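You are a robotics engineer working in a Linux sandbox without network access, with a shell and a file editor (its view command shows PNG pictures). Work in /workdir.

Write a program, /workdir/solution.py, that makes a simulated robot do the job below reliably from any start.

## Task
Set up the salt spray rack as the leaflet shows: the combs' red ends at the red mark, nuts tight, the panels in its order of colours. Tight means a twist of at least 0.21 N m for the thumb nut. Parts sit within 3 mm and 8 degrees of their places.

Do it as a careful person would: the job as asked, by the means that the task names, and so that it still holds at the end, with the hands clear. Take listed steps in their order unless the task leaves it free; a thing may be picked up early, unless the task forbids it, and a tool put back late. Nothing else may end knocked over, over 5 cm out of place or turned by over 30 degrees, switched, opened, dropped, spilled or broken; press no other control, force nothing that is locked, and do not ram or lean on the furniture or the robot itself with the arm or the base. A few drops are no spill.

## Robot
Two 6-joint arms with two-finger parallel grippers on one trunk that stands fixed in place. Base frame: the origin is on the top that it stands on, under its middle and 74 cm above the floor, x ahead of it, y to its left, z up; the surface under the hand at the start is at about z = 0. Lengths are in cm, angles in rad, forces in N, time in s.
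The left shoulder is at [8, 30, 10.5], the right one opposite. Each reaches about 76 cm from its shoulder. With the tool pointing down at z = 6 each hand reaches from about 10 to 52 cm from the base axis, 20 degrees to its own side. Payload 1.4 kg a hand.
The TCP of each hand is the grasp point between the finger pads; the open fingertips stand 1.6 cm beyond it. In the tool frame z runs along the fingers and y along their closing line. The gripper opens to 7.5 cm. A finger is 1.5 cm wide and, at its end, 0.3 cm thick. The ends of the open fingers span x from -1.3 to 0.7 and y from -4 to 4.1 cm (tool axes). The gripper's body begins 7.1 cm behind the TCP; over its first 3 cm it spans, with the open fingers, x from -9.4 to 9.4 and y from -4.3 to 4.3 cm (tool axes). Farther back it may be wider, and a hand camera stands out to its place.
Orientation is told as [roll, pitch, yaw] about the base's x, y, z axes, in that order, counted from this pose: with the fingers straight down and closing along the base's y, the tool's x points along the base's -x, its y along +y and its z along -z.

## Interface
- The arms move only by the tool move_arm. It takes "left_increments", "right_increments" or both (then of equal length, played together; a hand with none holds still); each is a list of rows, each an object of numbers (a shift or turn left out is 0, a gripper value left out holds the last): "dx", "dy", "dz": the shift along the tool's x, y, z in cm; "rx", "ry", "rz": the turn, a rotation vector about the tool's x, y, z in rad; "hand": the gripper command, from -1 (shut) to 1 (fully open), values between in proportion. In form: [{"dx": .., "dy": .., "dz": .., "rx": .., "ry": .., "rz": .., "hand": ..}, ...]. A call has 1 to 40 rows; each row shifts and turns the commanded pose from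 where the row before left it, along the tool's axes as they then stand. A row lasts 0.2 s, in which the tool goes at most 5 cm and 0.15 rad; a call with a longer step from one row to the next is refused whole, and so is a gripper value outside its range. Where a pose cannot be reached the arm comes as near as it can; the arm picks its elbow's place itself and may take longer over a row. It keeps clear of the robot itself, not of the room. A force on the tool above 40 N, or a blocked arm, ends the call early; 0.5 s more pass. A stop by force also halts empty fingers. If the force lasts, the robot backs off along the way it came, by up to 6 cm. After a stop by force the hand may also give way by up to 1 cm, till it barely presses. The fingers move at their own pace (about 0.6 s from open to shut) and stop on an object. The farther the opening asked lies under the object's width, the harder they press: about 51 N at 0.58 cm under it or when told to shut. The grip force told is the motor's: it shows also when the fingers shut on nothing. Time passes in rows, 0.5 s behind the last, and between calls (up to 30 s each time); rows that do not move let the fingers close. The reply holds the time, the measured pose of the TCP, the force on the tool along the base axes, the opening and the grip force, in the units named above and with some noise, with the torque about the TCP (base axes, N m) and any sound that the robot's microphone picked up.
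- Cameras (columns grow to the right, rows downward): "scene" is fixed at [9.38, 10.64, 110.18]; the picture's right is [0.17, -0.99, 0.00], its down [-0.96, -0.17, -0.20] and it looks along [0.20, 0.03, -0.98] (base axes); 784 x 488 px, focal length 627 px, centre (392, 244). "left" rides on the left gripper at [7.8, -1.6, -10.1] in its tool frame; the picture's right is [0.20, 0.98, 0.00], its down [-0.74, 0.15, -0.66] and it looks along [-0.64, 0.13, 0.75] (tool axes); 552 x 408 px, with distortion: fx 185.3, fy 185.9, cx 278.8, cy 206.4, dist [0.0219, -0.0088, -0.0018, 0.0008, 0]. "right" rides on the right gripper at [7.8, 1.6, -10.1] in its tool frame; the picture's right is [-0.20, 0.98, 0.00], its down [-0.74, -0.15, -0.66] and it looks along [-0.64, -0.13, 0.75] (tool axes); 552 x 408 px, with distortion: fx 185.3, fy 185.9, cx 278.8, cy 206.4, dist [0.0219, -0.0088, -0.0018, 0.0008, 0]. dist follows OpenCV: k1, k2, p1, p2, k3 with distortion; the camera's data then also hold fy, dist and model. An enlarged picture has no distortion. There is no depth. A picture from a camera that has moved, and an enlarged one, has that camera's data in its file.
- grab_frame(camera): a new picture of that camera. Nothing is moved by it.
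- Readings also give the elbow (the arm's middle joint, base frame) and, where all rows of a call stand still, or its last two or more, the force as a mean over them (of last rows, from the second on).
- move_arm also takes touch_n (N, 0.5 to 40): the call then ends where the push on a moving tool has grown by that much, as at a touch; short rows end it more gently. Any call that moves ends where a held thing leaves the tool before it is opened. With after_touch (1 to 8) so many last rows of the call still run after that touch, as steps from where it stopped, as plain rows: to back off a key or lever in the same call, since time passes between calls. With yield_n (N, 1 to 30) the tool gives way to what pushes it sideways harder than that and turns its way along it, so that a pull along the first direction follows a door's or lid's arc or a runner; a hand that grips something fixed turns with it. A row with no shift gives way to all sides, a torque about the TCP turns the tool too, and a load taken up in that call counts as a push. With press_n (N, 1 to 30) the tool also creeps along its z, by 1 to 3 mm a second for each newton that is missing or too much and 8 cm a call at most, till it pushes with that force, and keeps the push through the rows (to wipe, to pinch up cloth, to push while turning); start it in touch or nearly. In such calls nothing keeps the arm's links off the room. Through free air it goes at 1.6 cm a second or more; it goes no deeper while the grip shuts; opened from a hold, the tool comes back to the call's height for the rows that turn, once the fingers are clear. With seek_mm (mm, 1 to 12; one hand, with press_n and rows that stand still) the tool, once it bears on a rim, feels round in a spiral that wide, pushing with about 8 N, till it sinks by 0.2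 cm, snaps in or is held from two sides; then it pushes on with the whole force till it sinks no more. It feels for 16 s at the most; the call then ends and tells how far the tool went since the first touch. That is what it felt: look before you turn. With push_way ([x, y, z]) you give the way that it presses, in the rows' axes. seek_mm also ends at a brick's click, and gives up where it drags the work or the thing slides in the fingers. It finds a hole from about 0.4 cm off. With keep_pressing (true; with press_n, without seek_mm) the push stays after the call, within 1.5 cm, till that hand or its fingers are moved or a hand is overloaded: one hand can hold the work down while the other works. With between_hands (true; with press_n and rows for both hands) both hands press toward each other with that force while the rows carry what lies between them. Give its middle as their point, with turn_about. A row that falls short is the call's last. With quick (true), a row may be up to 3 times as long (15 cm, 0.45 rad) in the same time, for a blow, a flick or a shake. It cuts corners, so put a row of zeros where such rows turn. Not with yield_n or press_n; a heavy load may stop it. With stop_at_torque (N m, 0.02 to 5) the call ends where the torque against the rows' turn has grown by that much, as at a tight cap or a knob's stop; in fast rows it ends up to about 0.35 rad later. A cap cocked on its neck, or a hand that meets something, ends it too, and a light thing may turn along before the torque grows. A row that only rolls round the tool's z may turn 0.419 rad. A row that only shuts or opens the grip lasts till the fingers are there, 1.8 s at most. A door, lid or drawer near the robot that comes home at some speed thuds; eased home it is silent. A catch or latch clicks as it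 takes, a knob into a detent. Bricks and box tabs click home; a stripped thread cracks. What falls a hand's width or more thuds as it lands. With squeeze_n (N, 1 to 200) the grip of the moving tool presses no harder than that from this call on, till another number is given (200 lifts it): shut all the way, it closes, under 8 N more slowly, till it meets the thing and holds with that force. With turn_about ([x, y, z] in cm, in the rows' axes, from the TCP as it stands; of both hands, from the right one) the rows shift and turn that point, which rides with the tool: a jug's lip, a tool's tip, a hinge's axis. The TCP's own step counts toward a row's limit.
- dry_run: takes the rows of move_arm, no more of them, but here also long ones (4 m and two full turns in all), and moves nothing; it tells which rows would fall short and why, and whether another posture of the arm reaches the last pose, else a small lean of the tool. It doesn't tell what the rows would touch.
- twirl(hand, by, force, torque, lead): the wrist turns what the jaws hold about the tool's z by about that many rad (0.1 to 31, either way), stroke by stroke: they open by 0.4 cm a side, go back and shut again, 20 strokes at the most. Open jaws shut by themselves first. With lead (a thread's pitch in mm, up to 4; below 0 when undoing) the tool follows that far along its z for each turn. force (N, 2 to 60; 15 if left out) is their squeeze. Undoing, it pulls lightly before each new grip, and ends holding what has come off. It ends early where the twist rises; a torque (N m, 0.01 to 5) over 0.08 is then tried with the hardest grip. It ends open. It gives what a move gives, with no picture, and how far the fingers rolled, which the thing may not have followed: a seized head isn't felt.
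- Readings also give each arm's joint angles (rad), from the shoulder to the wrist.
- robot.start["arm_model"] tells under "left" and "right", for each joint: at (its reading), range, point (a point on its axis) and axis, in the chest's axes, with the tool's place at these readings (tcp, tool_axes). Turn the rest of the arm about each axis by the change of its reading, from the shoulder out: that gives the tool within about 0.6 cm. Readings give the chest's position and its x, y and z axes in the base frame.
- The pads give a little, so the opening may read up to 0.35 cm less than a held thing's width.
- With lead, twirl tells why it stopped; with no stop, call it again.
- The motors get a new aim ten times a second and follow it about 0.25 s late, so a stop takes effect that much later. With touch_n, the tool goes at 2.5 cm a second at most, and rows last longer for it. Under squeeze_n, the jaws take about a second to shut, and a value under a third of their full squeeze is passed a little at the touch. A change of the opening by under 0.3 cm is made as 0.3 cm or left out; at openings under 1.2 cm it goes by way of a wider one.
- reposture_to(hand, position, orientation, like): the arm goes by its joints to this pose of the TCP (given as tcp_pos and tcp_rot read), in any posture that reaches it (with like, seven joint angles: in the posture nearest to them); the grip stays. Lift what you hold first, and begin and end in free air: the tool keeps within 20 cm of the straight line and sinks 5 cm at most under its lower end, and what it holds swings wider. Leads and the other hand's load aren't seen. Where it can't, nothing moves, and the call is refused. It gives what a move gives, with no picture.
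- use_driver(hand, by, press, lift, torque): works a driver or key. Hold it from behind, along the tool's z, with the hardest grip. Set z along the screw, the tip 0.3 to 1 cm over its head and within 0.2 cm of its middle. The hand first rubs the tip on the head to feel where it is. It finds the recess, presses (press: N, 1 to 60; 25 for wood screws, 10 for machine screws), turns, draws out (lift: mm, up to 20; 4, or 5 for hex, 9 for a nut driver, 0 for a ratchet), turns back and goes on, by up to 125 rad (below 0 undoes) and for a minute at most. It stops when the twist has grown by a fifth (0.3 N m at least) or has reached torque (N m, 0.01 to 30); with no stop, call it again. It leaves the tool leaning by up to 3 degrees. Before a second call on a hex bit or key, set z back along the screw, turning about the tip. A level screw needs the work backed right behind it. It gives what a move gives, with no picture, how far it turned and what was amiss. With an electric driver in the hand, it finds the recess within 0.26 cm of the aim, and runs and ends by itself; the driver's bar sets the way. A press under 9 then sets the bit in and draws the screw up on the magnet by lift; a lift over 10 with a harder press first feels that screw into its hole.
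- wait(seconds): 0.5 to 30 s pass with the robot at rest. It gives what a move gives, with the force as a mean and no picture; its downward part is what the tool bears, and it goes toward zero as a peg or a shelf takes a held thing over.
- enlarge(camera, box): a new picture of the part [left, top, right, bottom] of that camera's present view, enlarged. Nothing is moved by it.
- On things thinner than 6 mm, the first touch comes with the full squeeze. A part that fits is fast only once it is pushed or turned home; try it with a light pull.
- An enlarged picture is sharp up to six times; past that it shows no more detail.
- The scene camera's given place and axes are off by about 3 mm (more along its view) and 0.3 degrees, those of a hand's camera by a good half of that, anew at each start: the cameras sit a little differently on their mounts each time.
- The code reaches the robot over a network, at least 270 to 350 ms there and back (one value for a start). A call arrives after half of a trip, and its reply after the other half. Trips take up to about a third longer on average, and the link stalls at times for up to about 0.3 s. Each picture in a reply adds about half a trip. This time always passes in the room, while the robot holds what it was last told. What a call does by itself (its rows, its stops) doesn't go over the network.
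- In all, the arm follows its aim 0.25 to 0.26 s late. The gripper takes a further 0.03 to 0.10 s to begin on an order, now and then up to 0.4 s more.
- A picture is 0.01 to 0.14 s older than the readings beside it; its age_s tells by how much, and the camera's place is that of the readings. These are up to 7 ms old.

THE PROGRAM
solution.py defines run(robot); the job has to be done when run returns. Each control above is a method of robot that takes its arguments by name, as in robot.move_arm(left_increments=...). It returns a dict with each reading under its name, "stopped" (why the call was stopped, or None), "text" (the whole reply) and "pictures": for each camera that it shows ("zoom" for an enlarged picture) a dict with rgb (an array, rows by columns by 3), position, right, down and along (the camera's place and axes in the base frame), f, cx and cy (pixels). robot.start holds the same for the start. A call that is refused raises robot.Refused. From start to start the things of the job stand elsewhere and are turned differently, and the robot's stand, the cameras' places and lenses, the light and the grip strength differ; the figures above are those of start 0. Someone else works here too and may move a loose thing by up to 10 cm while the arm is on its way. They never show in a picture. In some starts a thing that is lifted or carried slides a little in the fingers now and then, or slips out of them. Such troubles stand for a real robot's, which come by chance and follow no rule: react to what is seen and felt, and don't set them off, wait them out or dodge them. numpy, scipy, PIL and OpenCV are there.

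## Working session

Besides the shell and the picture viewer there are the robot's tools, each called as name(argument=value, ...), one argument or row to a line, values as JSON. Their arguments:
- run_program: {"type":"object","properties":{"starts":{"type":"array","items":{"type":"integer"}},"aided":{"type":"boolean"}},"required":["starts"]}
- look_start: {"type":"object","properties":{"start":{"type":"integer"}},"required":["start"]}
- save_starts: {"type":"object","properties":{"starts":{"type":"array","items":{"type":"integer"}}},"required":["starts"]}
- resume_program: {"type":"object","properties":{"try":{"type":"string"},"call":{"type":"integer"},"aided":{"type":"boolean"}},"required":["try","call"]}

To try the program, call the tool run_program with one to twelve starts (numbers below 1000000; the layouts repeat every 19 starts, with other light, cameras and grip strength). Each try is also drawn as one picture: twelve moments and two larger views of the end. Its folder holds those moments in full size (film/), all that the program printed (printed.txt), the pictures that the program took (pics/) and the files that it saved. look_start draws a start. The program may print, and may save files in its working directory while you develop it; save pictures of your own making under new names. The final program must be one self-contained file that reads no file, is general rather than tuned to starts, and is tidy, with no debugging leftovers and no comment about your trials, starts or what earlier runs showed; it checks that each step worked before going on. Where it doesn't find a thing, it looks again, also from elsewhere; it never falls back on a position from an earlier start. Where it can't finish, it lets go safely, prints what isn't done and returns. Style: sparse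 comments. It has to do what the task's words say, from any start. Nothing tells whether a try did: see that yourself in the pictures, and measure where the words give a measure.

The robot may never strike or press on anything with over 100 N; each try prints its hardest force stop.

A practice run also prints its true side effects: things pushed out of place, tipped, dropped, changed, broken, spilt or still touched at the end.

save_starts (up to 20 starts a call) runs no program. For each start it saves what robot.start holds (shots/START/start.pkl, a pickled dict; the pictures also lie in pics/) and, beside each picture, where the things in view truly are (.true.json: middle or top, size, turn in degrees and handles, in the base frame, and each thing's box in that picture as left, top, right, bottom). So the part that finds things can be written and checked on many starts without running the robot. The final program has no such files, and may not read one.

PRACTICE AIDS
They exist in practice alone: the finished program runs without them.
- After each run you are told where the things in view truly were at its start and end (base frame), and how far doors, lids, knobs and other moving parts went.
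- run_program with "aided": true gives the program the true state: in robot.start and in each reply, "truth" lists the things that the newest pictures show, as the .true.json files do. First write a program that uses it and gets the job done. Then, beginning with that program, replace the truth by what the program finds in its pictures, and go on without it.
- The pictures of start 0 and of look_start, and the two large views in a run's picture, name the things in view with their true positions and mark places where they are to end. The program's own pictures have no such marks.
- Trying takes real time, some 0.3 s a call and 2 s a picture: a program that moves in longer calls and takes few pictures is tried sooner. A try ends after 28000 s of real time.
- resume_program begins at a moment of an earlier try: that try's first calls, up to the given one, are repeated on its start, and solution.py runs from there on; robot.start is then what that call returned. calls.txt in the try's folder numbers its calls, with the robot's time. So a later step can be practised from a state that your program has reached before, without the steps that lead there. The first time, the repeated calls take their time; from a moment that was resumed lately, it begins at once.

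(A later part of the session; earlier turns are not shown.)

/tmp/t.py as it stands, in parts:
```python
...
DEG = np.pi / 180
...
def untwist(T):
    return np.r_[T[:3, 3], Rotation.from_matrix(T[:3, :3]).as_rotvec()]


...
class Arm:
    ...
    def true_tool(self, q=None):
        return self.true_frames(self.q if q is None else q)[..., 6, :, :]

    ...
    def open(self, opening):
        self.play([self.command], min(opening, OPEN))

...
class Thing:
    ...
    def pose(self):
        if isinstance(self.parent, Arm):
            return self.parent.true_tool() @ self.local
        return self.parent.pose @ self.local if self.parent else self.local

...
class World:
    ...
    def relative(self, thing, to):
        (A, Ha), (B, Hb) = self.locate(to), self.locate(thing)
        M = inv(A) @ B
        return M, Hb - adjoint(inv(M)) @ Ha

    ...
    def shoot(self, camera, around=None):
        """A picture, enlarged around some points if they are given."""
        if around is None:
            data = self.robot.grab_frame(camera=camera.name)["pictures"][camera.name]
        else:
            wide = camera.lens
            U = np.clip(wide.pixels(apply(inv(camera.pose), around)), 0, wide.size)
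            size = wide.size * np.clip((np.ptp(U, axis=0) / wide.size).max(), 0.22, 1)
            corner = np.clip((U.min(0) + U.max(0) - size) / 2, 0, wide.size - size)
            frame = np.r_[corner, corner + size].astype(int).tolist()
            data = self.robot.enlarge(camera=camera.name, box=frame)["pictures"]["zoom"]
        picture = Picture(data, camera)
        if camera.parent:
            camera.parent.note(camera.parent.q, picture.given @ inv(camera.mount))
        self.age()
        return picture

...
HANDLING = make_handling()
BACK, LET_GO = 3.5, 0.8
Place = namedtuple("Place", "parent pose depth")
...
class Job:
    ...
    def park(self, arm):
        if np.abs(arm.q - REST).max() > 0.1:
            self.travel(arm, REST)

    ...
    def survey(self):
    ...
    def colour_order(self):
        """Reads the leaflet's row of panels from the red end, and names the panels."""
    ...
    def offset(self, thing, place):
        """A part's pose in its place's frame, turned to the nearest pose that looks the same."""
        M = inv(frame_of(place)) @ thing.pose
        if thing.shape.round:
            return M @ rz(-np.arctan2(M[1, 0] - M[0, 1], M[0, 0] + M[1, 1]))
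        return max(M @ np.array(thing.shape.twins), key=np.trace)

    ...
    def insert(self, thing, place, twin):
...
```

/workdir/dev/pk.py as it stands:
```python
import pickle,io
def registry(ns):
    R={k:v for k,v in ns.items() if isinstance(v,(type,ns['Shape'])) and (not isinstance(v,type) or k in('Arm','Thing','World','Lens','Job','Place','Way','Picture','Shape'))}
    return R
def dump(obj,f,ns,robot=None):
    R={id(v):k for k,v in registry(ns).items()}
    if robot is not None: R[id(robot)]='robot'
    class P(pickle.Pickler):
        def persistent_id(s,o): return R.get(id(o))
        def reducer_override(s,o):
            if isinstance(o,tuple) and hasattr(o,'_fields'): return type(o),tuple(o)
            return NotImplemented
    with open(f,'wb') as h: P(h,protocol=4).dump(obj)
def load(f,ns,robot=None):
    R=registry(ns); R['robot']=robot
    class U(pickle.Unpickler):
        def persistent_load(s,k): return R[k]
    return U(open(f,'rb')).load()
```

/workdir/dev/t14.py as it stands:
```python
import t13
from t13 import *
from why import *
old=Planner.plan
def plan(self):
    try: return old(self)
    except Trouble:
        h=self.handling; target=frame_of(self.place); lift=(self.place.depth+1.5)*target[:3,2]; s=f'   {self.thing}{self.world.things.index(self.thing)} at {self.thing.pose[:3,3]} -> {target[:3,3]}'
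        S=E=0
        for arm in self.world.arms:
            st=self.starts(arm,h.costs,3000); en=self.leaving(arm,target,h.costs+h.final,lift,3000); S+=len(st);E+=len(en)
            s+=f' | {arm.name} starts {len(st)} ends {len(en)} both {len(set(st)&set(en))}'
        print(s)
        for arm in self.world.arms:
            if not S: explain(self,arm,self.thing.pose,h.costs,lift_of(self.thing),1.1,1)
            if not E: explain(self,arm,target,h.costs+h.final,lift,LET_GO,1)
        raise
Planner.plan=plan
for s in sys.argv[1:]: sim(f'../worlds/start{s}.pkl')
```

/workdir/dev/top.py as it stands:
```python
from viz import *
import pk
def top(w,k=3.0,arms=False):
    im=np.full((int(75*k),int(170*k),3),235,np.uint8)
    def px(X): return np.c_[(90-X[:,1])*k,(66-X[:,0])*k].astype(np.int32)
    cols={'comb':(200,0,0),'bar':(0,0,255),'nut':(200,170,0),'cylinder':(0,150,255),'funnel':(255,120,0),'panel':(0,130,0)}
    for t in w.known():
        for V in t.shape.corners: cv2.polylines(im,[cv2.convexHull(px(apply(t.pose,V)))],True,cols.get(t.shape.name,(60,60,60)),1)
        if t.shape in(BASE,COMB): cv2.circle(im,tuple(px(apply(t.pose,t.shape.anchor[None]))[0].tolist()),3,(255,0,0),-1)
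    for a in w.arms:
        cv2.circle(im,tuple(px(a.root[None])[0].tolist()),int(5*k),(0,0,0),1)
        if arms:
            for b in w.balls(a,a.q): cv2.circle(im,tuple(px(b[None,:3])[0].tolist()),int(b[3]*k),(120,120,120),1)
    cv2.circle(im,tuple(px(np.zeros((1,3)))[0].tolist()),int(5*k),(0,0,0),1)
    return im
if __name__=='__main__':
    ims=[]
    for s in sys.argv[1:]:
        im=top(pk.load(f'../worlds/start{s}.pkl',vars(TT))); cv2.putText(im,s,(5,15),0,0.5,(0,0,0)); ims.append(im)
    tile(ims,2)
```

```bash
cd /workdir; cat > dev/harness.py <<'E'

# ======== development harness ========
import sys as _sys, time as _time, traceback as _tb, functools as _ft, os as _os, pickle as _pickle
_sys.path.insert(0, '/workdir/dev')
import pk as _pk
np.set_printoptions(precision=2, suppress=True, linewidth=200)
_LOG = open('log.txt', 'a', buffering=1); _os.makedirs('st', exist_ok=True)
class _Proxy:
    def __init__(s, robot, n=0): s._r, s.n, s.t, s.start, s.Refused, s.job, s.truth, s.last = robot, n, robot.start.get('t', 0), robot.start, robot.Refused, None, None, None
    def __getattr__(s, name):
        f = getattr(s._r, name)
        def call(**k):
            if name in ('grab_frame', 'enlarge') and s.job is not None and DUMP_LOOKS:
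                w = s.job.world; P = w.P; w.P = P.astype(np.float32); _pk.dump(s.job, f'st/look{s.n+1}.pkl', globals(), s); w.P = P
            s.n += 1
            try: r = f(**k)
            except s.Refused as e: log('REFUSED', name, e); raise
            s.t = r.get('t', s.t); s.last = r
            if r.get('truth'): s.truth = r['truth']
            if r.get('stopped'): log('STOPPED', name, r['stopped'])
            for line in r['text'].split('\n'):
                if 'sound' in line or 'heard' in line or 'microphone' in line: log('SOUND', line[:200])
            return r
        return call
_R = None; _DEPTH = [0]; DUMP_LOOKS = True
def _s(x):
    if isinstance(x, Thing): return f'{x}{_R.job.world.things.index(x)}' if x.shape else x.name
    if isinstance(x, Arm): return x.name
    if isinstance(x, Way): return f'way({x.cost:.1f} {x.arm.name} f{x.family} t{x.twin} o{x.opening:.1f})'
    if isinstance(x, Place): return f'place({x.parent} {x.pose[:3,3]})'
    if isinstance(x, Shape): return x.name
    if isinstance(x, dict): return '{' + ' '.join(f'{_s(k)}:{_s(v)}' for k, v in x.items() if v is not None) + '}'
    if isinstance(x, np.ndarray): return str(x) if x.size < 7 else (str(x[:3, 3]) if x.shape == (4, 4) else '.')
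    if isinstance(x, (list, tuple)): return '[' + ' '.join(map(_s, x[:6])) + ']'
    if isinstance(x, float): return f'{x:.2f}'
    return '.' if callable(x) or isinstance(x, Picture) else str(x)
def log(*a): print(f'{_R.n:4d} {_R.t:5.0f}s', ' ' * _DEPTH[0], *map(_s, a), file=_LOG)
def trace(cls, names, before=True, after=None, save=False):
    for name in names.split():
        def wrap(f, name=name):
            @_ft.wraps(f)
            def g(self, *a, **k):
                if save: _pk.dump(_R.job, f'st/job{_R.n}.pkl', globals(), _R)
                if before: log(name + ('*' if save else ''), *a)
                _DEPTH[0] += before
                try: r = f(self, *a, **k)
                except Trouble as e: _DEPTH[0] -= before; log(name, 'TROUBLE', e); raise
                _DEPTH[0] -= before
                if after: after(name, self, a, r)
                return r
            return g
        if hasattr(cls, name): setattr(cls, name, wrap(getattr(cls, name)))
def _off(name, job, a, r):
    arm, thing, place = a[:3]
    if thing.known:
        d = untwist(job.offset(thing, place)); M, H = job.world.relative(thing, place.parent); sd = np.sqrt(np.abs(np.diag(H @ job.world.P @ H.T)))
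        log(' =', name, r, d[:3], d[3:] / DEG, 'sd', sd[:3], sd[3:] / DEG)
trace(Job, 'deliver survey colour_order finish', save=True)
trace(Job, 'pick insert set_down hand_over screw tighten', save=True)
trace(Job, 'grasp check_hold let_go steer bring leave recover look_at park drag')
trace(Job, 'watch', False, _off)
trace(Job, 'look', False, lambda n, j, a, r: log('look', a[0], 'zoom' if len(a) > 1 and a[1] is not None else '', r))
trace(Job, 'travel glide', False, lambda n, j, a, r: log(n, a[0], a[0].true_tool(), (a[0].q / DEG).round()))
trace(Arm, 'settle', False, lambda n, arm, a, r: log(n, r))
trace(Arm, 'shut open', False, lambda n, arm, a, r: log(n, a[0], '->', arm.width))
trace(World, 'search', False, lambda n, w, a, r: r and log('found', a[1], a[1].pose))
trace(Planner, 'plan', False, lambda n, p, a, r: log('plan', p.thing, r))
def begin(robot, state=None):
    global _R
    _R = _Proxy(robot)
    if state:
        _R.n = int(state.split('job')[-1].split('.')[0]); _R.job = _pk.load(state, globals(), _R)
    else: _R.job = Job(_R)
    return _R.job
def save(name): _pk.dump(_R.job, name, globals(), _R)
E
cat > dev/build.sh <<'E'
#!/bin/bash
cd /workdir/src; cat p[0-9]_*.py > /tmp/t.py
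if [ -n "$1" ]; then cat /tmp/t.py /workdir/dev/harness.py /workdir/dev/$1 > /workdir/solution.py; fi
E
cat > dev/e9.py <<'E'
def run(robot):
    job = begin(robot); w = job.world
    try:
        job.survey(); print([str(t) for t in w.things if not t.known], job.colour_order()[1], _R.n, _R.t)
        for a in w.arms: job.park(a)
    except Trouble as e: print(e)
    _pk.dump(w, 'world.pkl', globals(), _R); save(f'st/job{_R.n}.pkl')
E
sed -i 's/^BACK, LET_GO = 3.5, 0.8/BACK, LET_GO = 3.5, 0.6/' src/p6_grips.py
dev/build.sh e9.py; cd /tmp && python -c "
import sys; sys.path.insert(0,'/workdir'); import solution"
```

```text
(no output)
```

run_program(
  starts=[1,3,4,6,9,11,12,13,14,16,18],
  aided=true,
)

```text
start 1: the program ran to its end; ended at 39 s after 19 calls; force stops 0; side effects: none; picture: runs/014_start1/film.png
truly, at the start (base frame, cm): rack base middle [31.1, 11.8, 2.5], turned -89.0 degrees; slotted comb middle [44.5, 28.6, 1.6], turned -81.0 degrees; clamp bar middle [15.1, -38.8, 0.5], turned 55.0 degrees; slotted comb middle [49.4, -9.3, 1.6], turned -90.0 degrees; clamp bar middle [19.4, -23.6, 0.5], turned 121.0 degrees; silver test panel middle [30.8, 40.1, 5.6], turned -106.0 degrees; red test panel middle [34.1, 51.6, 5.6], turned -106.0 degrees; gold test panel middle [28.6, 32.4, 5.6], turned -106.0 degrees; blue test panel middle [33.0, 47.8, 5.6], turned -106.0 degrees; black test panel middle [29.8, 36.5, 5.6], turned -106.0 degrees; green test panel middle [31.9, 43.9, 5.6], turned -106.0 degrees; fog cylinder middle [39.8, -14.8, 5.0], turned -120.0 degrees; fog funnel middle [21.0, -12.4, 3.9], turned -113.0 degrees; fog cylinder middle [44.2, -22.8, 5.0], turned -71.0 degrees; fog funnel middle [32.1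, -21.6, 3.9], turned 85.0 degrees; thumb nut middle [26.3, -33.8, 0.8], turned -25.0 degrees
truly, at the end (base frame, cm): rack base middle [31.1, 11.8, 2.5], turned -89.0 degrees; slotted comb middle [44.5, 28.6, 1.6], turned -81.0 degrees; clamp bar middle [15.1, -38.8, 0.5], turned 55.0 degrees; slotted comb middle [49.4, -9.3, 1.6], turned -90.0 degrees; clamp bar middle [19.4, -23.6, 0.5], turned 121.0 degrees; silver test panel middle [30.8, 40.1, 5.6], turned -106.0 degrees; red test panel middle [34.1, 51.6, 5.6], turned -106.0 degrees; gold test panel middle [28.6, 32.4, 5.6], turned -106.0 degrees; blue test panel middle [33.0, 47.8, 5.6], turned -106.0 degrees; black test panel middle [29.8, 36.5, 5.6], turned -106.0 degrees; green test panel middle [31.9, 43.9, 5.6], turned -106.0 degrees; fog cylinder middle [39.8, -14.8, 5.0], turned -120.0 degrees; fog funnel middle [21.0, -12.4, 3.9], turned -113.0 degrees; fog cylinder middle [44.2, -22.8, 5.0], turned -71.0 degrees; fog funnel middle [32.1, -21.6, 3.9], turned 85.0 degrees; thumb nut middle [26.3, -33.8, 0.8], turned -25.0 degrees
[] ['silver', 'red', 'gold', 'blue', 'black', 'green'] 19 38.4

start 3: the program ran to its end; ended at 52 s after 24 calls; force stops 0; side effects: none; picture: runs/014_start3/film.png
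truly, at the start (base frame, cm): rack base middle [25.4, 9.4, 2.5], turned -96.0 degrees; slotted comb middle [41.9, 30.3, 1.6], turned -95.0 degrees; clamp bar middle [20.9, -12.8, 0.5], turned -50.0 degrees; slotted comb middle [47.2, -6.1, 1.6], turned -93.0 degrees; clamp bar middle [7.8, -17.2, 0.5], turned -115.0 degrees; silver test panel middle [21.1, 42.8, 5.6], turned -107.0 degrees; red test panel middle [24.6, 54.3, 5.6], turned -107.0 degrees; gold test panel middle [18.7, 35.2, 5.6], turned -107.0 degrees; blue test panel middle [23.4, 50.5, 5.6], turned -107.0 degrees; black test panel middle [20.0, 39.3, 5.6], turned -107.0 degrees; green test panel middle [22.2, 46.7, 5.6], turned -107.0 degrees; fog cylinder middle [55.1, -20.7, 5.0], turned 89.0 degrees; fog funnel middle [22.7, -39.8, 3.9], turned 139.0 degrees; fog cylinder middle [36.3, -21.1, 5.0], turned -58.0 degrees; fog funnel middle [42.2, -39.1, 3.9], turned -168.0 degrees; thumb nut middle [15.8, -24.7, 0.8], turned 171.0 degrees
truly, at the end (base frame, cm): rack base middle [25.4, 9.4, 2.5], turned -96.0 degrees; slotted comb middle [41.9, 30.3, 1.6], turned -95.0 degrees; clamp bar middle [20.9, -12.8, 0.5], turned -50.0 degrees; slotted comb middle [47.2, -6.1, 1.6], turned -93.0 degrees; clamp bar middle [7.8, -17.2, 0.5], turned -115.0 degrees; silver test panel middle [21.1, 42.8, 5.6], turned -107.0 degrees; red test panel middle [24.6, 54.3, 5.6], turned -107.0 degrees; gold test panel middle [18.7, 35.2, 5.6], turned -107.0 degrees; blue test panel middle [23.4, 50.5, 5.6], turned -107.0 degrees; black test panel middle [20.0, 39.3, 5.6], turned -107.0 degrees; green test panel middle [22.2, 46.7, 5.6], turned -107.0 degrees; fog cylinder middle [55.1, -20.7, 5.0], turned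 89.0 degrees; fog funnel middle [22.7, -39.8, 3.9], turned 139.0 degrees; fog cylinder middle [36.3, -21.1, 5.0], turned -58.0 degrees; fog funnel middle [42.2, -39.1, 3.9], turned -168.0 degrees; thumb nut middle [15.8, -24.7, 0.8], turned 171.0 degrees
[] ['silver', 'red', 'gold', 'blue', 'black', 'green'] 23 46.0

start 4: the program ran to its end; ended at 41 s after 19 calls; force stops 0; side effects: none; picture: runs/014_start4/film.png
truly, at the start (base frame, cm): rack base middle [31.1, 21.8, 2.5], turned -89.0 degrees; slotted comb middle [45.7, 44.0, 1.6], turned -79.0 degrees; clamp bar middle [27.8, -31.6, 0.5], turned 45.0 degrees; slotted comb middle [43.5, 7.3, 1.6], turned -89.0 degrees; clamp bar middle [34.7, -7.8, 0.5], turned 92.0 degrees; silver test panel middle [27.9, 53.1, 5.6], turned -70.0 degrees; red test panel middle [23.8, 64.4, 5.6], turned -70.0 degrees; gold test panel middle [30.7, 45.6, 5.6], turned -70.0 degrees; blue test panel middle [25.2, 60.6, 5.6], turned -70.0 degrees; black test panel middle [29.2, 49.6, 5.6], turned -70.0 degrees; green test panel middle [26.6, 56.8, 5.6], turned -70.0 degrees; fog cylinder middle [33.9, -0.2, 5.0], turned 18.0 degrees; fog funnel middle [21.9, -0.8, 3.9], turned -82.0 degrees; fog cylinder middle [54.3, -4.4, 5.0], turned 124.0 degrees; fog funnel middle [43.5, -19.7, 3.9], turned -154.0 degrees; thumb nut middle [13.8, -1.6, 0.8], turned 7.0 degrees
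truly, at the end (base frame, cm): rack base middle [31.1, 21.8, 2.5], turned -89.0 degrees; slotted comb middle [45.7, 44.0, 1.6], turned -79.0 degrees; clamp bar middle [27.8, -31.6, 0.5], turned 45.0 degrees; slotted comb middle [43.5, 7.3, 1.6], turned -89.0 degrees; clamp bar middle [34.7, -7.8, 0.5], turned 92.0 degrees; silver test panel middle [27.9, 53.1, 5.6], turned -70.0 degrees; red test panel middle [23.8, 64.4, 5.6], turned -70.0 degrees; gold test panel middle [30.7, 45.6, 5.6], turned -70.0 degrees; blue test panel middle [25.2, 60.6, 5.6], turned -70.0 degrees; black test panel middle [29.2, 49.6, 5.6], turned -70.0 degrees; green test panel middle [26.6, 56.8, 5.6], turned -70.0 degrees; fog cylinder middle [33.9, -0.2, 5.0], turned 18.0 degrees; fog funnel middle [21.9, -0.8, 3.9], turned -82.0 degrees; fog cylinder middle [54.3, -4.4, 5.0], turned 124.0 degrees; fog funnel middle [43.5, -19.7, 3.9], turned -154.0 degrees; thumb nut middle [13.8, -1.6, 0.8], turned 7.0 degrees
[] ['silver', 'red', 'gold', 'blue', 'black', 'green'] 19 40.0

start 6: the program ran to its end; ended at 41 s after 19 calls; force stops 0; side effects: none; picture: runs/014_start6/film.png
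truly, at the start (base frame, cm): rack base middle [31.2, 22.8, 2.5], turned -87.0 degrees; slotted comb middle [45.8, 47.2, 1.6], turned -91.0 degrees; clamp bar middle [30.1, -1.2, 0.5], turned 163.0 degrees; slotted comb middle [45.4, 15.3, 1.6], turned -91.0 degrees; clamp bar middle [38.4, -1.5, 0.5], turned 76.0 degrees; silver test panel middle [26.0, 52.8, 5.6], turned -53.0 degrees; red test panel middle [18.7, 62.3, 5.6], turned -53.0 degrees; gold test panel middle [30.9, 46.4, 5.6], turned -53.0 degrees; blue test panel middle [21.2, 59.1, 5.6], turned -53.0 degrees; black test panel middle [28.3, 49.9, 5.6], turned -53.0 degrees; green test panel middle [23.6, 56.0, 5.6], turned -53.0 degrees; fog cylinder middle [15.4, 16.3, 5.0], turned 50.0 degrees; fog funnel middle [15.4, -11.2, 3.9], turned 86.0 degrees; fog cylinder middle [27.5, -26.2, 5.0], turned -126.0 degrees; fog funnel middle [32.0, -11.8, 3.9], turned -96.0 degrees; thumb nut middle [24.6, -8.8, 0.8], turned 171.0 degrees
truly, at the end (base frame, cm): rack base middle [31.2, 22.8, 2.5], turned -87.0 degrees; slotted comb middle [45.8, 47.2, 1.6], turned -91.0 degrees; clamp bar middle [30.1, -1.2, 0.5], turned 163.0 degrees; slotted comb middle [45.4, 15.3, 1.6], turned -91.0 degrees; clamp bar middle [38.4, -1.5, 0.5], turned 76.0 degrees; silver test panel middle [26.0, 52.8, 5.6], turned -53.0 degrees; red test panel middle [18.7, 62.3, 5.6], turned -53.0 degrees; gold test panel middle [30.9, 46.4, 5.6], turned -53.0 degrees; blue test panel middle [21.2, 59.1, 5.6], turned -53.0 degrees; black test panel middle [28.3, 49.9, 5.6], turned -53.0 degrees; green test panel middle [23.6, 56.0, 5.6], turned -53.0 degrees; fog cylinder middle [15.4, 16.3, 5.0], turned 50.0 degrees; fog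 funnel middle [15.4, -11.2, 3.9], turned 86.0 degrees; fog cylinder middle [27.5, -26.2, 5.0], turned -126.0 degrees; fog funnel middle [32.0, -11.8, 3.9], turned -96.0 degrees; thumb nut middle [24.6, -8.8, 0.8], turned 171.0 degrees
[] ['silver', 'red', 'gold', 'blue', 'black', 'green'] 19 40.4

start 9: the program ran to its end; ended at 40 s after 19 calls; force stops 0; side effects: none; picture: runs/014_start9/film.png
truly, at the start (base frame, cm): rack base middle [24.8, 32.4, 2.5], turned -92.0 degrees; slotted comb middle [40.7, 47.7, 1.6], turned -91.0 degrees; clamp bar middle [24.1, 3.0, 0.5], turned 94.0 degrees; slotted comb middle [36.9, 10.8, 1.6], turned -91.0 degrees; clamp bar middle [1.6, 15.7, 0.5], turned -75.0 degrees; silver test panel middle [27.2, 61.6, 5.6], turned -83.0 degrees; red test panel middle [25.8, 73.5, 5.6], turned -83.0 degrees; gold test panel middle [28.1, 53.6, 5.6], turned -83.0 degrees; blue test panel middle [26.3, 69.5, 5.6], turned -83.0 degrees; black test panel middle [27.6, 57.9, 5.6], turned -83.0 degrees; green test panel middle [26.8, 65.5, 5.6], turned -83.0 degrees; fog cylinder middle [48.0, -1.9, 5.0], turned 171.0 degrees; fog funnel middle [18.1, -19.5, 3.9], turned -11.0 degrees; fog cylinder middle [39.5, -21.6, 5.0], turned -32.0 degrees; thumb nut middle [12.1, 2.1, 0.8], turned 42.0 degrees; thumb nut middle [22.8, -7.2, 0.8], turned 32.0 degrees
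truly, at the end (base frame, cm): rack base middle [24.8, 32.4, 2.5], turned -92.0 degrees; slotted comb middle [40.7, 47.7, 1.6], turned -91.0 degrees; clamp bar middle [24.1, 3.0, 0.5], turned 94.0 degrees; slotted comb middle [36.9, 10.8, 1.6], turned -91.0 degrees; clamp bar middle [1.6, 15.7, 0.5], turned -75.0 degrees; silver test panel middle [27.2, 61.6, 5.6], turned -83.0 degrees; red test panel middle [25.8, 73.5, 5.6], turned -83.0 degrees; gold test panel middle [28.1, 53.6, 5.6], turned -83.0 degrees; blue test panel middle [26.3, 69.5, 5.6], turned -83.0 degrees; black test panel middle [27.6, 57.9, 5.6], turned -83.0 degrees; green test panel middle [26.8, 65.5, 5.6], turned -83.0 degrees; fog cylinder middle [48.0, -1.9, 5.0], turned 171.0 degrees; fog funnel middle [18.1, -19.5, 3.9], turned -11.0 degrees; fog cylinder middle [39.5, -21.6, 5.0], turned -32.0 degrees; fog funnel middle [28.7, 6.9, 3.9], turned 134.0 degrees; thumb nut middle [22.8, -7.2, 0.8], turned 32.0 degrees
[] ['silver', 'red', 'gold', 'blue', 'black', 'green'] 19 39.1

start 11: the program ran to its end; ended at 39 s after 19 calls; force stops 0; side effects: none; picture: runs/014_start11/film.png
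truly, at the start (base frame, cm): rack base middle [26.8, -18.6, 2.5], turned -80.0 degrees; slotted comb middle [51.9, -11.0, 1.6], turned -89.0 degrees; clamp bar middle [25.6, -44.0, 0.5], turned 60.0 degrees; slotted comb middle [47.0, -38.9, 1.6], turned -86.0 degrees; clamp bar middle [43.3, -72.7, 0.5], turned -171.0 degrees; silver test panel middle [20.5, 10.2, 5.6], turned -81.0 degrees; red test panel middle [18.5, 22.0, 5.6], turned -81.0 degrees; gold test panel middle [21.8, 2.3, 5.6], turned -81.0 degrees; blue test panel middle [19.2, 18.1, 5.6], turned -81.0 degrees; black test panel middle [21.1, 6.6, 5.6], turned -81.0 degrees; green test panel middle [19.9, 14.1, 5.6], turned -81.0 degrees; fog cylinder middle [40.6, -43.2, 5.0], turned -145.0 degrees; fog funnel middle [27.1, -53.4, 3.9], turned 153.0 degrees; fog cylinder middle [13.2, -50.8, 5.0], turned -168.0 degrees; fog funnel middle [39.3, -72.3, 3.9], turned -57.0 degrees; thumb nut middle [3.5, -50.5, 0.8], turned 148.0 degrees
truly, at the end (base frame, cm): rack base middle [26.8, -18.6, 2.5], turned -80.0 degrees; slotted comb middle [51.9, -11.0, 1.6], turned -89.0 degrees; clamp bar middle [25.6, -44.0, 0.5], turned 60.0 degrees; slotted comb middle [47.0, -38.9, 1.6], turned -86.0 degrees; clamp bar middle [43.3, -72.7, 0.5], turned -171.0 degrees; silver test panel middle [20.5, 10.2, 5.6], turned -81.0 degrees; red test panel middle [18.5, 22.0, 5.6], turned -81.0 degrees; gold test panel middle [21.8, 2.3, 5.6], turned -81.0 degrees; blue test panel middle [19.2, 18.1, 5.6], turned -81.0 degrees; black test panel middle [21.1, 6.6, 5.6], turned -81.0 degrees; green test panel middle [19.9, 14.1, 5.6], turned -81.0 degrees; fog cylinder middle [40.6, -43.2, 5.0], turned -145.0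 degrees; fog funnel middle [27.1, -53.4, 3.9], turned 153.0 degrees; fog cylinder middle [13.2, -50.8, 5.0], turned -168.0 degrees; fog funnel middle [39.3, -72.3, 3.9], turned -57.0 degrees; thumb nut middle [3.5, -50.5, 0.8], turned 148.0 degrees
[] ['silver', 'red', 'gold', 'blue', 'black', 'green'] 19 39.0

start 12: the program ran to its end; ended at 50 s after 24 calls; force stops 0; side effects: none; picture: runs/014_start12/film.png
truly, at the start (base frame, cm): rack base middle [28.1, 30.7, 2.5], turned -92.0 degrees; slotted comb middle [42.9, 48.7, 1.6], turned -88.0 degrees; slotted comb middle [43.0, 14.3, 1.6], turned -85.0 degrees; clamp bar middle [12.1, -15.8, 0.5], turned -51.0 degrees; silver test panel middle [18.8, 60.5, 5.6], turned -123.0 degrees; red test panel middle [25.4, 70.5, 5.6], turned -123.0 degrees; gold test panel middle [14.5, 53.8, 5.6], turned -123.0 degrees; blue test panel middle [23.2, 67.2, 5.6], turned -123.0 degrees; black test panel middle [16.8, 57.4, 5.6], turned -123.0 degrees; green test panel middle [21.0, 63.8, 5.6], turned -123.0 degrees; fog cylinder middle [24.5, 8.4, 5.0], turned 34.0 degrees; fog funnel middle [31.5, -22.6, 3.9], turned 133.0 degrees; fog cylinder middle [12.4, -0.9, 5.0], turned 56.0 degrees; fog funnel middle [33.6, 3.0, 3.9], turned -100.0 degrees; thumb nut middle [21.2, -1.2, 0.8], turned 94.0 degrees; thumb nut middle [27.2, -12.6, 0.8], turned -88.0 degrees
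truly, at the end (base frame, cm): rack base middle [28.1, 30.7, 2.5], turned -92.0 degrees; slotted comb middle [42.9, 48.7, 1.6], turned -88.0 degrees; clamp bar middle [12.8, 13.9, 0.5], turned 114.0 degrees; slotted comb middle [43.0, 14.3, 1.6], turned -85.0 degrees; clamp bar middle [12.1, -15.8, 0.5], turned -51.0 degrees; silver test panel middle [18.8, 60.5, 5.6], turned -123.0 degrees; red test panel middle [25.4, 70.5, 5.6], turned -123.0 degrees; gold test panel middle [14.5, 53.8, 5.6], turned -123.0 degrees; blue test panel middle [23.2, 67.2, 5.6], turned -123.0 degrees; black test panel middle [16.8, 57.4, 5.6], turned -123.0 degrees; green test panel middle [21.0, 63.8, 5.6], turned -123.0 degrees; fog cylinder middle [24.5, 8.4, 5.0], turned 34.0 degrees; fog funnel middle [31.5, -22.6, 3.9], turned 133.0 degrees; fog cylinder middle [12.4, -0.9, 5.0], turned 56.0 degrees; fog funnel middle [33.6, 3.0, 3.9], turned -100.0 degrees; thumb nut middle [21.2, -1.2, 0.8], turned 94.0 degrees
[] ['silver', 'red', 'gold', 'blue', 'black', 'green'] 23 44.8

start 13: the program ran to its end; ended at 39 s after 19 calls; force stops 0; side effects: none; picture: runs/014_start13/film.png
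truly, at the start (base frame, cm): rack base middle [32.1, -20.1, 2.5], turned -88.0 degrees; slotted comb middle [43.9, -1.8, 1.6], turned -88.0 degrees; clamp bar middle [39.0, -44.4, 0.5], turned 99.0 degrees; slotted comb middle [46.2, -35.5, 1.6], turned -88.0 degrees; clamp bar middle [18.6, -25.9, 0.5], turned -178.0 degrees; silver test panel middle [20.0, 10.6, 5.6], turned -108.0 degrees; red test panel middle [23.7, 22.0, 5.6], turned -108.0 degrees; gold test panel middle [17.6, 2.9, 5.6], turned -108.0 degrees; blue test panel middle [22.5, 18.2, 5.6], turned -108.0 degrees; black test panel middle [18.9, 7.1, 5.6], turned -108.0 degrees; green test panel middle [21.3, 14.4, 5.6], turned -108.0 degrees; fog cylinder middle [45.3, -62.9, 5.0], turned 73.0 degrees; fog funnel middle [28.5, -47.6, 3.9], turned 165.0 degrees; fog cylinder middle [17.4, -67.9, 5.0], turned 136.0 degrees; fog funnel middle [16.2, -52.4, 3.9], turned -94.0 degrees; thumb nut middle [9.8, -52.6, 0.8], turned 91.0 degrees
truly, at the end (base frame, cm): rack base middle [32.1, -20.1, 2.5], turned -88.0 degrees; slotted comb middle [43.9, -1.8, 1.6], turned -88.0 degrees; clamp bar middle [39.0, -44.4, 0.5], turned 99.0 degrees; slotted comb middle [46.2, -35.5, 1.6], turned -88.0 degrees; clamp bar middle [18.6, -25.9, 0.5], turned -178.0 degrees; silver test panel middle [20.0, 10.6, 5.6], turned -108.0 degrees; red test panel middle [23.7, 22.0, 5.6], turned -108.0 degrees; gold test panel middle [17.6, 2.9, 5.6], turned -108.0 degrees; blue test panel middle [22.5, 18.2, 5.6], turned -108.0 degrees; black test panel middle [18.9, 7.1, 5.6], turned -108.0 degrees; green test panel middle [21.3, 14.4, 5.6], turned -108.0 degrees; fog cylinder middle [45.3, -62.9, 5.0], turned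 73.0 degrees; fog funnel middle [28.5, -47.6, 3.9], turned 165.0 degrees; fog cylinder middle [17.4, -67.9, 5.0], turned 136.0 degrees; fog funnel middle [16.2, -52.4, 3.9], turned -94.0 degrees; thumb nut middle [9.8, -52.6, 0.8], turned 91.0 degrees
[] ['silver', 'red', 'gold', 'blue', 'black', 'green'] 19 38.9

start 14: the program ran to its end; ended at 39 s after 19 calls; force stops 0; side effects: none; picture: runs/014_start14/film.png
truly, at the start (base frame, cm): rack base middle [31.0, 21.8, 2.5], turned -89.0 degrees; slotted comb middle [44.7, 34.1, 1.6], turned -89.0 degrees; clamp bar middle [19.2, -28.7, 0.5], turned 107.0 degrees; slotted comb middle [43.5, -2.3, 1.6], turned 86.0 degrees; clamp bar middle [36.8, -5.0, 0.5], turned -8.0 degrees; silver test panel middle [32.0, 52.2, 5.6], turned -66.0 degrees; red test panel middle [27.1, 63.1, 5.6], turned -66.0 degrees; gold test panel middle [35.3, 44.9, 5.6], turned -66.0 degrees; blue test panel middle [28.7, 59.5, 5.6], turned -66.0 degrees; black test panel middle [33.5, 48.9, 5.6], turned -66.0 degrees; green test panel middle [30.4, 55.9, 5.6], turned -66.0 degrees; fog cylinder middle [29.1, -33.0, 5.0], turned -61.0 degrees; fog funnel middle [17.7, -20.8, 3.9], turned -40.0 degrees; fog cylinder middle [13.9, 6.8, 5.0], turned -103.0 degrees; fog funnel middle [16.8, -3.4, 3.9], turned 70.0 degrees; thumb nut middle [27.3, -8.6, 0.8], turned -144.0 degrees
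truly, at the end (base frame, cm): rack base middle [31.0, 21.8, 2.5], turned -89.0 degrees; slotted comb middle [44.7, 34.1, 1.6], turned -89.0 degrees; clamp bar middle [19.2, -28.7, 0.5], turned 107.0 degrees; slotted comb middle [43.5, -2.3, 1.6], turned 86.0 degrees; clamp bar middle [36.8, -5.0, 0.5], turned -8.0 degrees; silver test panel middle [32.0, 52.2, 5.6], turned -66.0 degrees; red test panel middle [27.1, 63.1, 5.6], turned -66.0 degrees; gold test panel middle [35.3, 44.9, 5.6], turned -66.0 degrees; blue test panel middle [28.7, 59.5, 5.6], turned -66.0 degrees; black test panel middle [33.5, 48.9, 5.6], turned -66.0 degrees; green test panel middle [30.4, 55.9, 5.6], turned -66.0 degrees; fog cylinder middle [29.1, -33.0, 5.0], turned -61.0 degrees; fog funnel middle [17.7, -20.8, 3.9], turned -40.0 degrees; fog cylinder middle [13.9, 6.8, 5.0], turned -103.0 degrees; fog funnel middle [16.8, -3.4, 3.9], turned 70.0 degrees; thumb nut middle [27.3, -8.6, 0.8], turned -144.0 degrees
[] ['silver', 'red', 'gold', 'blue', 'black', 'green'] 19 38.4

start 16: the program ran to its end; ended at 127 s after 64 calls; force stops 0; side effects: none; picture: runs/014_start16/film.png
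truly, at the start (base frame, cm): rack base middle [20.2, -2.9, 2.5], turned 86.0 degrees; slotted comb middle [46.4, 18.8, 1.6], turned -101.0 degrees; clamp bar middle [33.2, -26.8, 0.5], turned 30.0 degrees; slotted comb middle [49.5, -30.0, 1.6], turned 87.0 degrees; clamp bar middle [41.6, -39.6, 0.5], turned 27.0 degrees; silver test panel middle [34.7, 28.3, 5.6], turned -89.0 degrees; red test panel middle [34.5, 40.3, 5.6], turned -89.0 degrees; gold test panel middle [34.8, 20.3, 5.6], turned -89.0 degrees; blue test panel middle [34.6, 36.3, 5.6], turned -89.0 degrees; black test panel middle [34.7, 24.7, 5.6], turned -89.0 degrees; green test panel middle [34.6, 32.3, 5.6], turned -89.0 degrees; fog cylinder middle [36.1, -5.5, 5.0], turned -102.0 degrees; fog funnel middle [30.6, -52.7, 3.9], turned -52.0 degrees; fog cylinder middle [34.8, -15.3, 5.0], turned -108.0 degrees; fog funnel middle [24.4, -27.8, 3.9], turned 161.0 degrees; thumb nut middle [26.8, -44.0, 0.8], turned -38.0 degrees
truly, at the end (base frame, cm): rack base middle [20.2, -2.9, 2.5], turned 86.0 degrees; slotted comb middle [46.4, 18.8, 1.6], turned -101.0 degrees; clamp bar middle [33.2, -26.8, 0.5], turned 30.0 degrees; slotted comb middle [49.5, -30.0, 1.6], turned 87.0 degrees; clamp bar middle [41.6, -39.6, 0.5], turned 27.0 degrees; silver test panel middle [34.7, 28.3, 5.6], turned -89.0 degrees; red test panel middle [34.5, 40.3, 5.6], turned -89.0 degrees; gold test panel middle [34.8, 20.3, 5.6], turned -89.0 degrees; blue test panel middle [34.6, 36.3, 5.6], turned -89.0 degrees; black test panel middle [34.7, 24.7, 5.6], turned -89.0 degrees; green test panel middle [34.6, 32.3, 5.6], turned -89.0 degrees; fog cylinder middle [36.1, -5.5, 5.0], turned -102.0 degrees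; fog funnel middle [30.6, -52.7, 3.9], turned -52.0 degrees; fog cylinder middle [34.8, -15.3, 5.0], turned -108.0 degrees; fog funnel middle [24.4, -27.8, 3.9], turned 161.0 degrees; thumb nut middle [26.8, -44.0, 0.8], turned -38.0 degrees
[] ['silver', 'red', 'gold', 'blue', 'black', 'green'] 63 119.3

start 18: the program ran to its end; ended at 51 s after 24 calls; force stops 0; side effects: none; picture: runs/014_start18/film.png
truly, at the start (base frame, cm): rack base middle [30.5, 26.6, 2.5], turned -87.0 degrees; slotted comb middle [43.7, 47.2, 1.6], turned 91.0 degrees; clamp bar middle [3.7, 11.1, 0.5], turned -161.0 degrees; slotted comb middle [48.9, 9.7, 1.6], turned -96.0 degrees; clamp bar middle [18.2, 17.3, 0.5], turned 4.0 degrees; silver test panel middle [18.1, 57.7, 5.6], turned -60.0 degrees; red test panel middle [12.0, 68.0, 5.6], turned -60.0 degrees; gold test panel middle [22.2, 50.8, 5.6], turned -60.0 degrees; blue test panel middle [14.0, 64.6, 5.6], turned -60.0 degrees; black test panel middle [20.0, 54.5, 5.6], turned -60.0 degrees; green test panel middle [16.1, 61.1, 5.6], turned -60.0 degrees; fog cylinder middle [16.2, 37.9, 5.0], turned 4.0 degrees; fog funnel middle [9.9, 13.4, 3.9], turned 128.0 degrees; fog cylinder middle [31.0, -0.2, 5.0], turned 4.0 degrees; fog funnel middle [17.3, -19.4, 3.9], turned 87.0 degrees; thumb nut middle [23.2, 0.4, 0.8], turned -62.0 degrees
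truly, at the end (base frame, cm): rack base middle [30.5, 26.6, 2.5], turned -87.0 degrees; slotted comb middle [43.7, 47.2, 1.6], turned 91.0 degrees; clamp bar middle [3.7, 11.1, 0.5], turned -161.0 degrees; slotted comb middle [48.9, 9.7, 1.6], turned -96.0 degrees; clamp bar middle [18.2, 17.3, 0.5], turned 4.0 degrees; silver test panel middle [18.1, 57.7, 5.6], turned -60.0 degrees; red test panel middle [12.0, 68.0, 5.6], turned -60.0 degrees; gold test panel middle [22.2, 50.8, 5.6], turned -60.0 degrees; blue test panel middle [14.0, 64.6, 5.6], turned -60.0 degrees; black test panel middle [20.0, 54.5, 5.6], turned -60.0 degrees; green test panel middle [16.1, 61.1, 5.6], turned -60.0 degrees; fog cylinder middle [16.2, 37.9, 5.0], turned 4.0 degrees; fog funnel middle [9.9, 13.4, 3.9], turned 128.0 degrees; fog cylinder middle [31.0, -0.2, 5.0], turned 4.0 degrees; fog funnel middle [17.3, -19.4, 3.9], turned 87.0 degrees; thumb nut middle [23.2, 0.4, 0.8], turned -62.0 degrees
[] ['silver', 'red', 'gold', 'blue', 'black', 'green'] 23 45.3
```

```bash
cd /workdir; for d in runs/014_start*; do s=${d##*start}; cp $d/world.pkl worlds/start$s.pkl; done; ls worlds | wc -l; cd dev; export OMP_NUM_THREADS=1 OPENBLAS_NUM_THREADS=1; time python t13.py 1 3 4 6 9 11 12 13 14 16 18; grep -c . ../runs/014_start16/log.txt; grep -E "look_at|found" ../runs/014_start16/log.txt | tail -14
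```

```text
19
start1.pkl 5s com:L0 com:R3 bar:R10rL2 bar:FAIL nut:R3rL0 nut:R1 pan:L3 pan:L4 pan:L3 pan:L2 pan:L2 pan:L2 cyl:L2 cyl:R1 fun:L1 fun:R1
start3.pkl 6s com:L0 com:R1 bar:L3 bar:R3 nut:R3rL0 nut:FAIL pan:L3 pan:L5 pan:L2 pan:L3 pan:L2 pan:L2 cyl:R1 cyl:R1 fun:R3 fun:R1
start4.pkl 2s com:L0 com:L0 bar:L4 bar:R3 nut:L0 nut:L0 pan:L2 pan:L2 pan:L2 pan:L1 pan:L1 pan:L1 cyl:L0 cyl:R2 fun:L1 fun:R2
start6.pkl 3s com:L0 com:L1 bar:L3 bar:L3 nut:L2 nut:R4rL0 pan:L2 pan:L2 pan:L1 pan:L1 pan:L1 pan:L1 cyl:L0 cyl:R1 fun:L1 fun:L1
start9.pkl 2s com:L0 com:L1 bar:L2 bar:L4 nut:L0 nut:L0 pan:L2 pan:L2 pan:L3 pan:L2 pan:FAIL pan:L1 cyl:L2 cyl:R4 fun:L1 fun:L1
start12.pkl 2s com:L0 com:L1 bar:L2 bar:L3 nut:L0 nut:L1 pan:L2 pan:L2 pan:L3 pan:L2 pan:FAIL pan:L1 cyl:L0 cyl:L0 fun:L1 fun:L3
start11.pkl 4s com:R1 com:R1 bar:R3 bar:FAIL nut:R0 nut:R0 pan:R2 pan:R2 pan:FAIL pan:R1 pan:FAIL pan:R1 cyl:R0 cyl:R0 fun:R1 fun:R2
start13.pkl 5s com:R0 com:R1 bar:R2 bar:R2 nut:R0 nut:R0 pan:FAIL pan:FAIL pan:FAIL pan:R1 pan:FAIL pan:R4 cyl:R1 cyl:R1 fun:R1 fun:R1
start16.pkl 3s com:L0 com:R1 bar:R2 bar:R3 nut:R0 nut:R4rL0 pan:L0 pan:L0 pan:L0 pan:L0 pan:L0 pan:L0 cyl:R0 cyl:R1 fun:R1 fun:R1
start14.pkl 5s com:L0 com:R5rL1 bar:L3 bar:R10rL2 nut:L0 nut:R4rL0 pan:L2 pan:L2 pan:L1 pan:L1 pan:L1 pan:L1 cyl:L0 cyl:R1 fun:L1 fun:L1
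start18.pkl 3s com:L0 com:L1 bar:L2 bar:L13rL3 nut:L0 nut:L0 pan:L2 pan:L1 pan:L1 pan:L1 pan:L1 pan:L1 cyl:L0 cyl:L1 fun:L1 fun:L1
99
  10    19s   found funnel4 [ 24.41 -28.45  -0.48]
  10    19s   found cylinder6 [ 34.46 -15.17  -0.  ]
  17    35s   found bar12 [ 32.93 -26.6    0.5 ]
  22    47s   look_at [20. -8.  1.] 12
  26    51s   look_at [ 16. -16.   1.] 12
  30    57s   look_at [ 4. 44.  1.] 12
  35    66s   look_at [24. -4.  1.] 12
  40    76s   look_at [ 40. -36.   1.] 12
  44    82s   look_at [32. 32.  1.] 12
  49    92s   look_at [48. 32.  1.] 12
  53    99s   look_at [24.  4.  1.] 12
  58   108s   look_at [  0. -36.   1.] 12
  59   108s    found nut10 [ 10.76 -41.35   0.  ]
  59   108s   look_at [ 10.76 -41.35   0.  ] 10
real	0m21.184s
user	0m37.484s
sys	0m1.017s
```

```bash
cd /workdir/dev; export OMP_NUM_THREADS=1 OPENBLAS_NUM_THREADS=1; python t14.py 1 3 11 13 9 | cut -c1-260; python top.py 1 3 11 13 9 18
```

```text
   bar11 at [ 19.6  -23.48   0.5 ] -> [27.45 25.6   2.7 ] | left starts 0 ends 122 both 0 | right starts 0 ends 0 both 0
      left fam 269 clear [-4.4  -4.4  -3.25] q [ -99.   66.    4. -160.   70.  -91.] z [ 0.87 -0.49  0.  ] {'table': -4.4, 'fix@[-4.4, 0.0, -10.5]L6': -3.85}
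      right fam 46 clear [-0.41  0.54  0.01] q [ 25.  -2.  44. -30.   0.   5.] z [-0.15 -0.09 -0.98] {'upper@[8.8, 1.7, -11.0]': -0.41, 'funnel3@[-8.2, -3.0, -7.4]L6': -0.4, 'column@[8.8, 1.7, -11.0]': -0.06, 'table': 0.39, 'bar11@[-0.6, 0.2, 1.5]L6': 0.55}
   bar11 at [ 19.6  -23.48   0.5 ] -> [27.45 25.6   2.7 ] | left starts 0 ends 122 both 0 | right starts 0 ends 0 both 0
      left fam 269 clear [-4.4  -4.4  -3.25] q [ -99.   66.    4. -160.   70.  -91.] z [ 0.87 -0.49  0.  ] {'table': -4.4, 'fix@[-4.4, 0.0, -10.5]L6': -3.85, 'bar12@[8.8, -1.7, -11.0]L6': -1.09}
      right fam 46 clear [-0.41  0.54  0.01] q [ 25.  -2.  44. -30.   0.   5.] z [-0.15 -0.09 -0.98] {'upper@[8.8, 1.7, -11.0]': -0.41, 'funnel3@[-8.2, -3.0, -7.4]L6': -0.4, 'column@[8.8, 1.7, -11.0]': -0.06, 'table': 0.39, 'bar11@[-0.6, 0.2, 1.5]L6': 0.55}
   bar11 at [ 19.6  -23.48   0.5 ] -> [27.94 -2.    2.71] | left starts 0 ends 126 both 0 | right starts 0 ends 108 both 0
      left fam 269 clear [-4.4  -4.4  -3.25] q [ -99.   66.    4. -160.   70.  -91.] z [ 0.87 -0.49  0.  ] {'table': -4.4, 'fix@[-4.4, 0.0, -10.5]L6': -3.85}
      right fam 46 clear [-0.41  0.54  0.01] q [ 25.  -2.  44. -30.   0.   5.] z [-0.15 -0.09 -0.98] {'upper@[8.8, 1.7, -11.0]': -0.41, 'funnel3@[-8.2, -3.0, -7.4]L6': -0.4, 'column@[8.8, 1.7, -11.0]': -0.06, 'table': 0.39, 'bar11@[-0.6, 0.2, 1.5]L6': 0.55}
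start1.pkl 5s com:L0 com:R3 bar:R8rL2 bar:FAIL nut:R3rL0 nut:R1 pan:L3 pan:L4 pan:L3 pan:L2 pan:L2 pan:L2 cyl:L3 cyl:R1 fun:L1 fun:R1
   nut10 at [ 15.85 -25.55   1.4 ] -> [22.96 23.49  4.91] | left starts 2 ends 1 both 0 | right starts 8 ends 0 both 0
   nut10 at [ 15.85 -25.55   1.4 ] -> [22.96 23.49  4.91] | left starts 2 ends 1 both 0 | right starts 8 ends 0 both 0
   nut10 at [ 15.85 -25.55   1.4 ] -> [19.89 -3.94  4.92] | left starts 2 ends 1 both 0 | right starts 8 ends 1 both 0
start3.pkl 6s com:L0 com:R1 bar:L3 bar:R3 nut:R3rL0 nut:FAIL pan:L3 pan:L4 pan:L2 pan:L3 pan:L2 pan:L2 cyl:R1 cyl:R1 fun:R3 fun:R1
   bar12 at [ 42.8 -72.6   0.5] -> [20.31 -5.68  2.72] | left starts 0 ends 132 both 0 | right starts 0 ends 128 both 0
      right fam 233 clear [-1.24  0.17 -1.2 ] q [-42.  40. -10. -65. -25. -28.] z [ 0.09 -0.64 -0.77] {'funnel4@[-3.7, -0.8, -2.8]L6': -1.24, 'stand13@[0.1, -1.0, -4.3]L6': -0.28, 'table': -0.11, 'bar12@[0.5, 0.2, 1.5]L6': 0.55}
   bar12 at [ 42.8 -72.6   0.5] -> [ 25.14 -32.85   2.7 ] | left starts 0 ends 0 both 0 | right starts 0 ends 80 both 0
      right fam 233 clear [-1.24  0.17 -1.2 ] q [-42.  40. -10. -65. -25. -28.] z [ 0.09 -0.64 -0.77] {'funnel4@[-3.7, -0.8, -2.8]L6': -1.24, 'stand13@[0.1, -1.0, -4.3]L6': -0.28, 'table': -0.11, 'bar12@[0.5, 0.2, 1.5]L6': 0.55}
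   panel15 at [18.76 18.25  0.63] -> [ 22.82 -19.79   2.01] | left starts 96 ends 0 both 0 | right starts 52 ends 40 both 0
   panel14 at [18.22 22.24  0.67] -> [ 21.59 -12.9    2.01] | left starts 48 ends 0 both 0 | right starts 0 ends 74 both 0
start11.pkl 4s com:R0 com:R1 bar:R3 bar:FAIL nut:R0 nut:R0 pan:R2 pan:R2 pan:FAIL pan:R1 pan:FAIL pan:R1 cyl:R0 cyl:R0 fun:R1 fun:R2
   panel16 at [21.17 14.69  0.6 ] -> [ 28.38 -27.62   2.  ] | left starts 56 ends 0 both 0 | right starts 0 ends 40 both 0
   panel18 at [18.74  7.08  0.61] -> [ 28.27 -24.12   2.  ] | left starts 68 ends 0 both 0 | right starts 0 ends 50 both 0
   panel15 at [22.47 18.47  0.61] -> [ 28.15 -20.63   2.  ] | left starts 54 ends 0 both 0 | right starts 0 ends 58 both 0
   panel14 at [23.58 22.31  0.6 ] -> [ 27.92 -13.63   2.01] | left starts 40 ends 0 both 0 | right starts 0 ends 62 both 0
start13.pkl 4s com:R0 com:R1 bar:R2 bar:R2 nut:R1 nut:R0 pan:FAIL pan:FAIL pan:FAIL pan:R1 pan:FAIL pan:R4 cyl:R1 cyl:R1 fun:R1 fun:R1
   panel14 at [25.66 73.02  0.62] -> [21.25 38.46  2.03] | left starts 64 ends 10 both 0 | right starts 0 ends 0 both 0
start9.pkl 2s com:L0 com:L1 bar:L2 bar:L4 nut:L0 nut:L0 pan:L2 pan:L2 pan:L3 pan:L2 pan:FAIL pan:L1 cyl:L2 cyl:R4 fun:L1 fun:L1
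```

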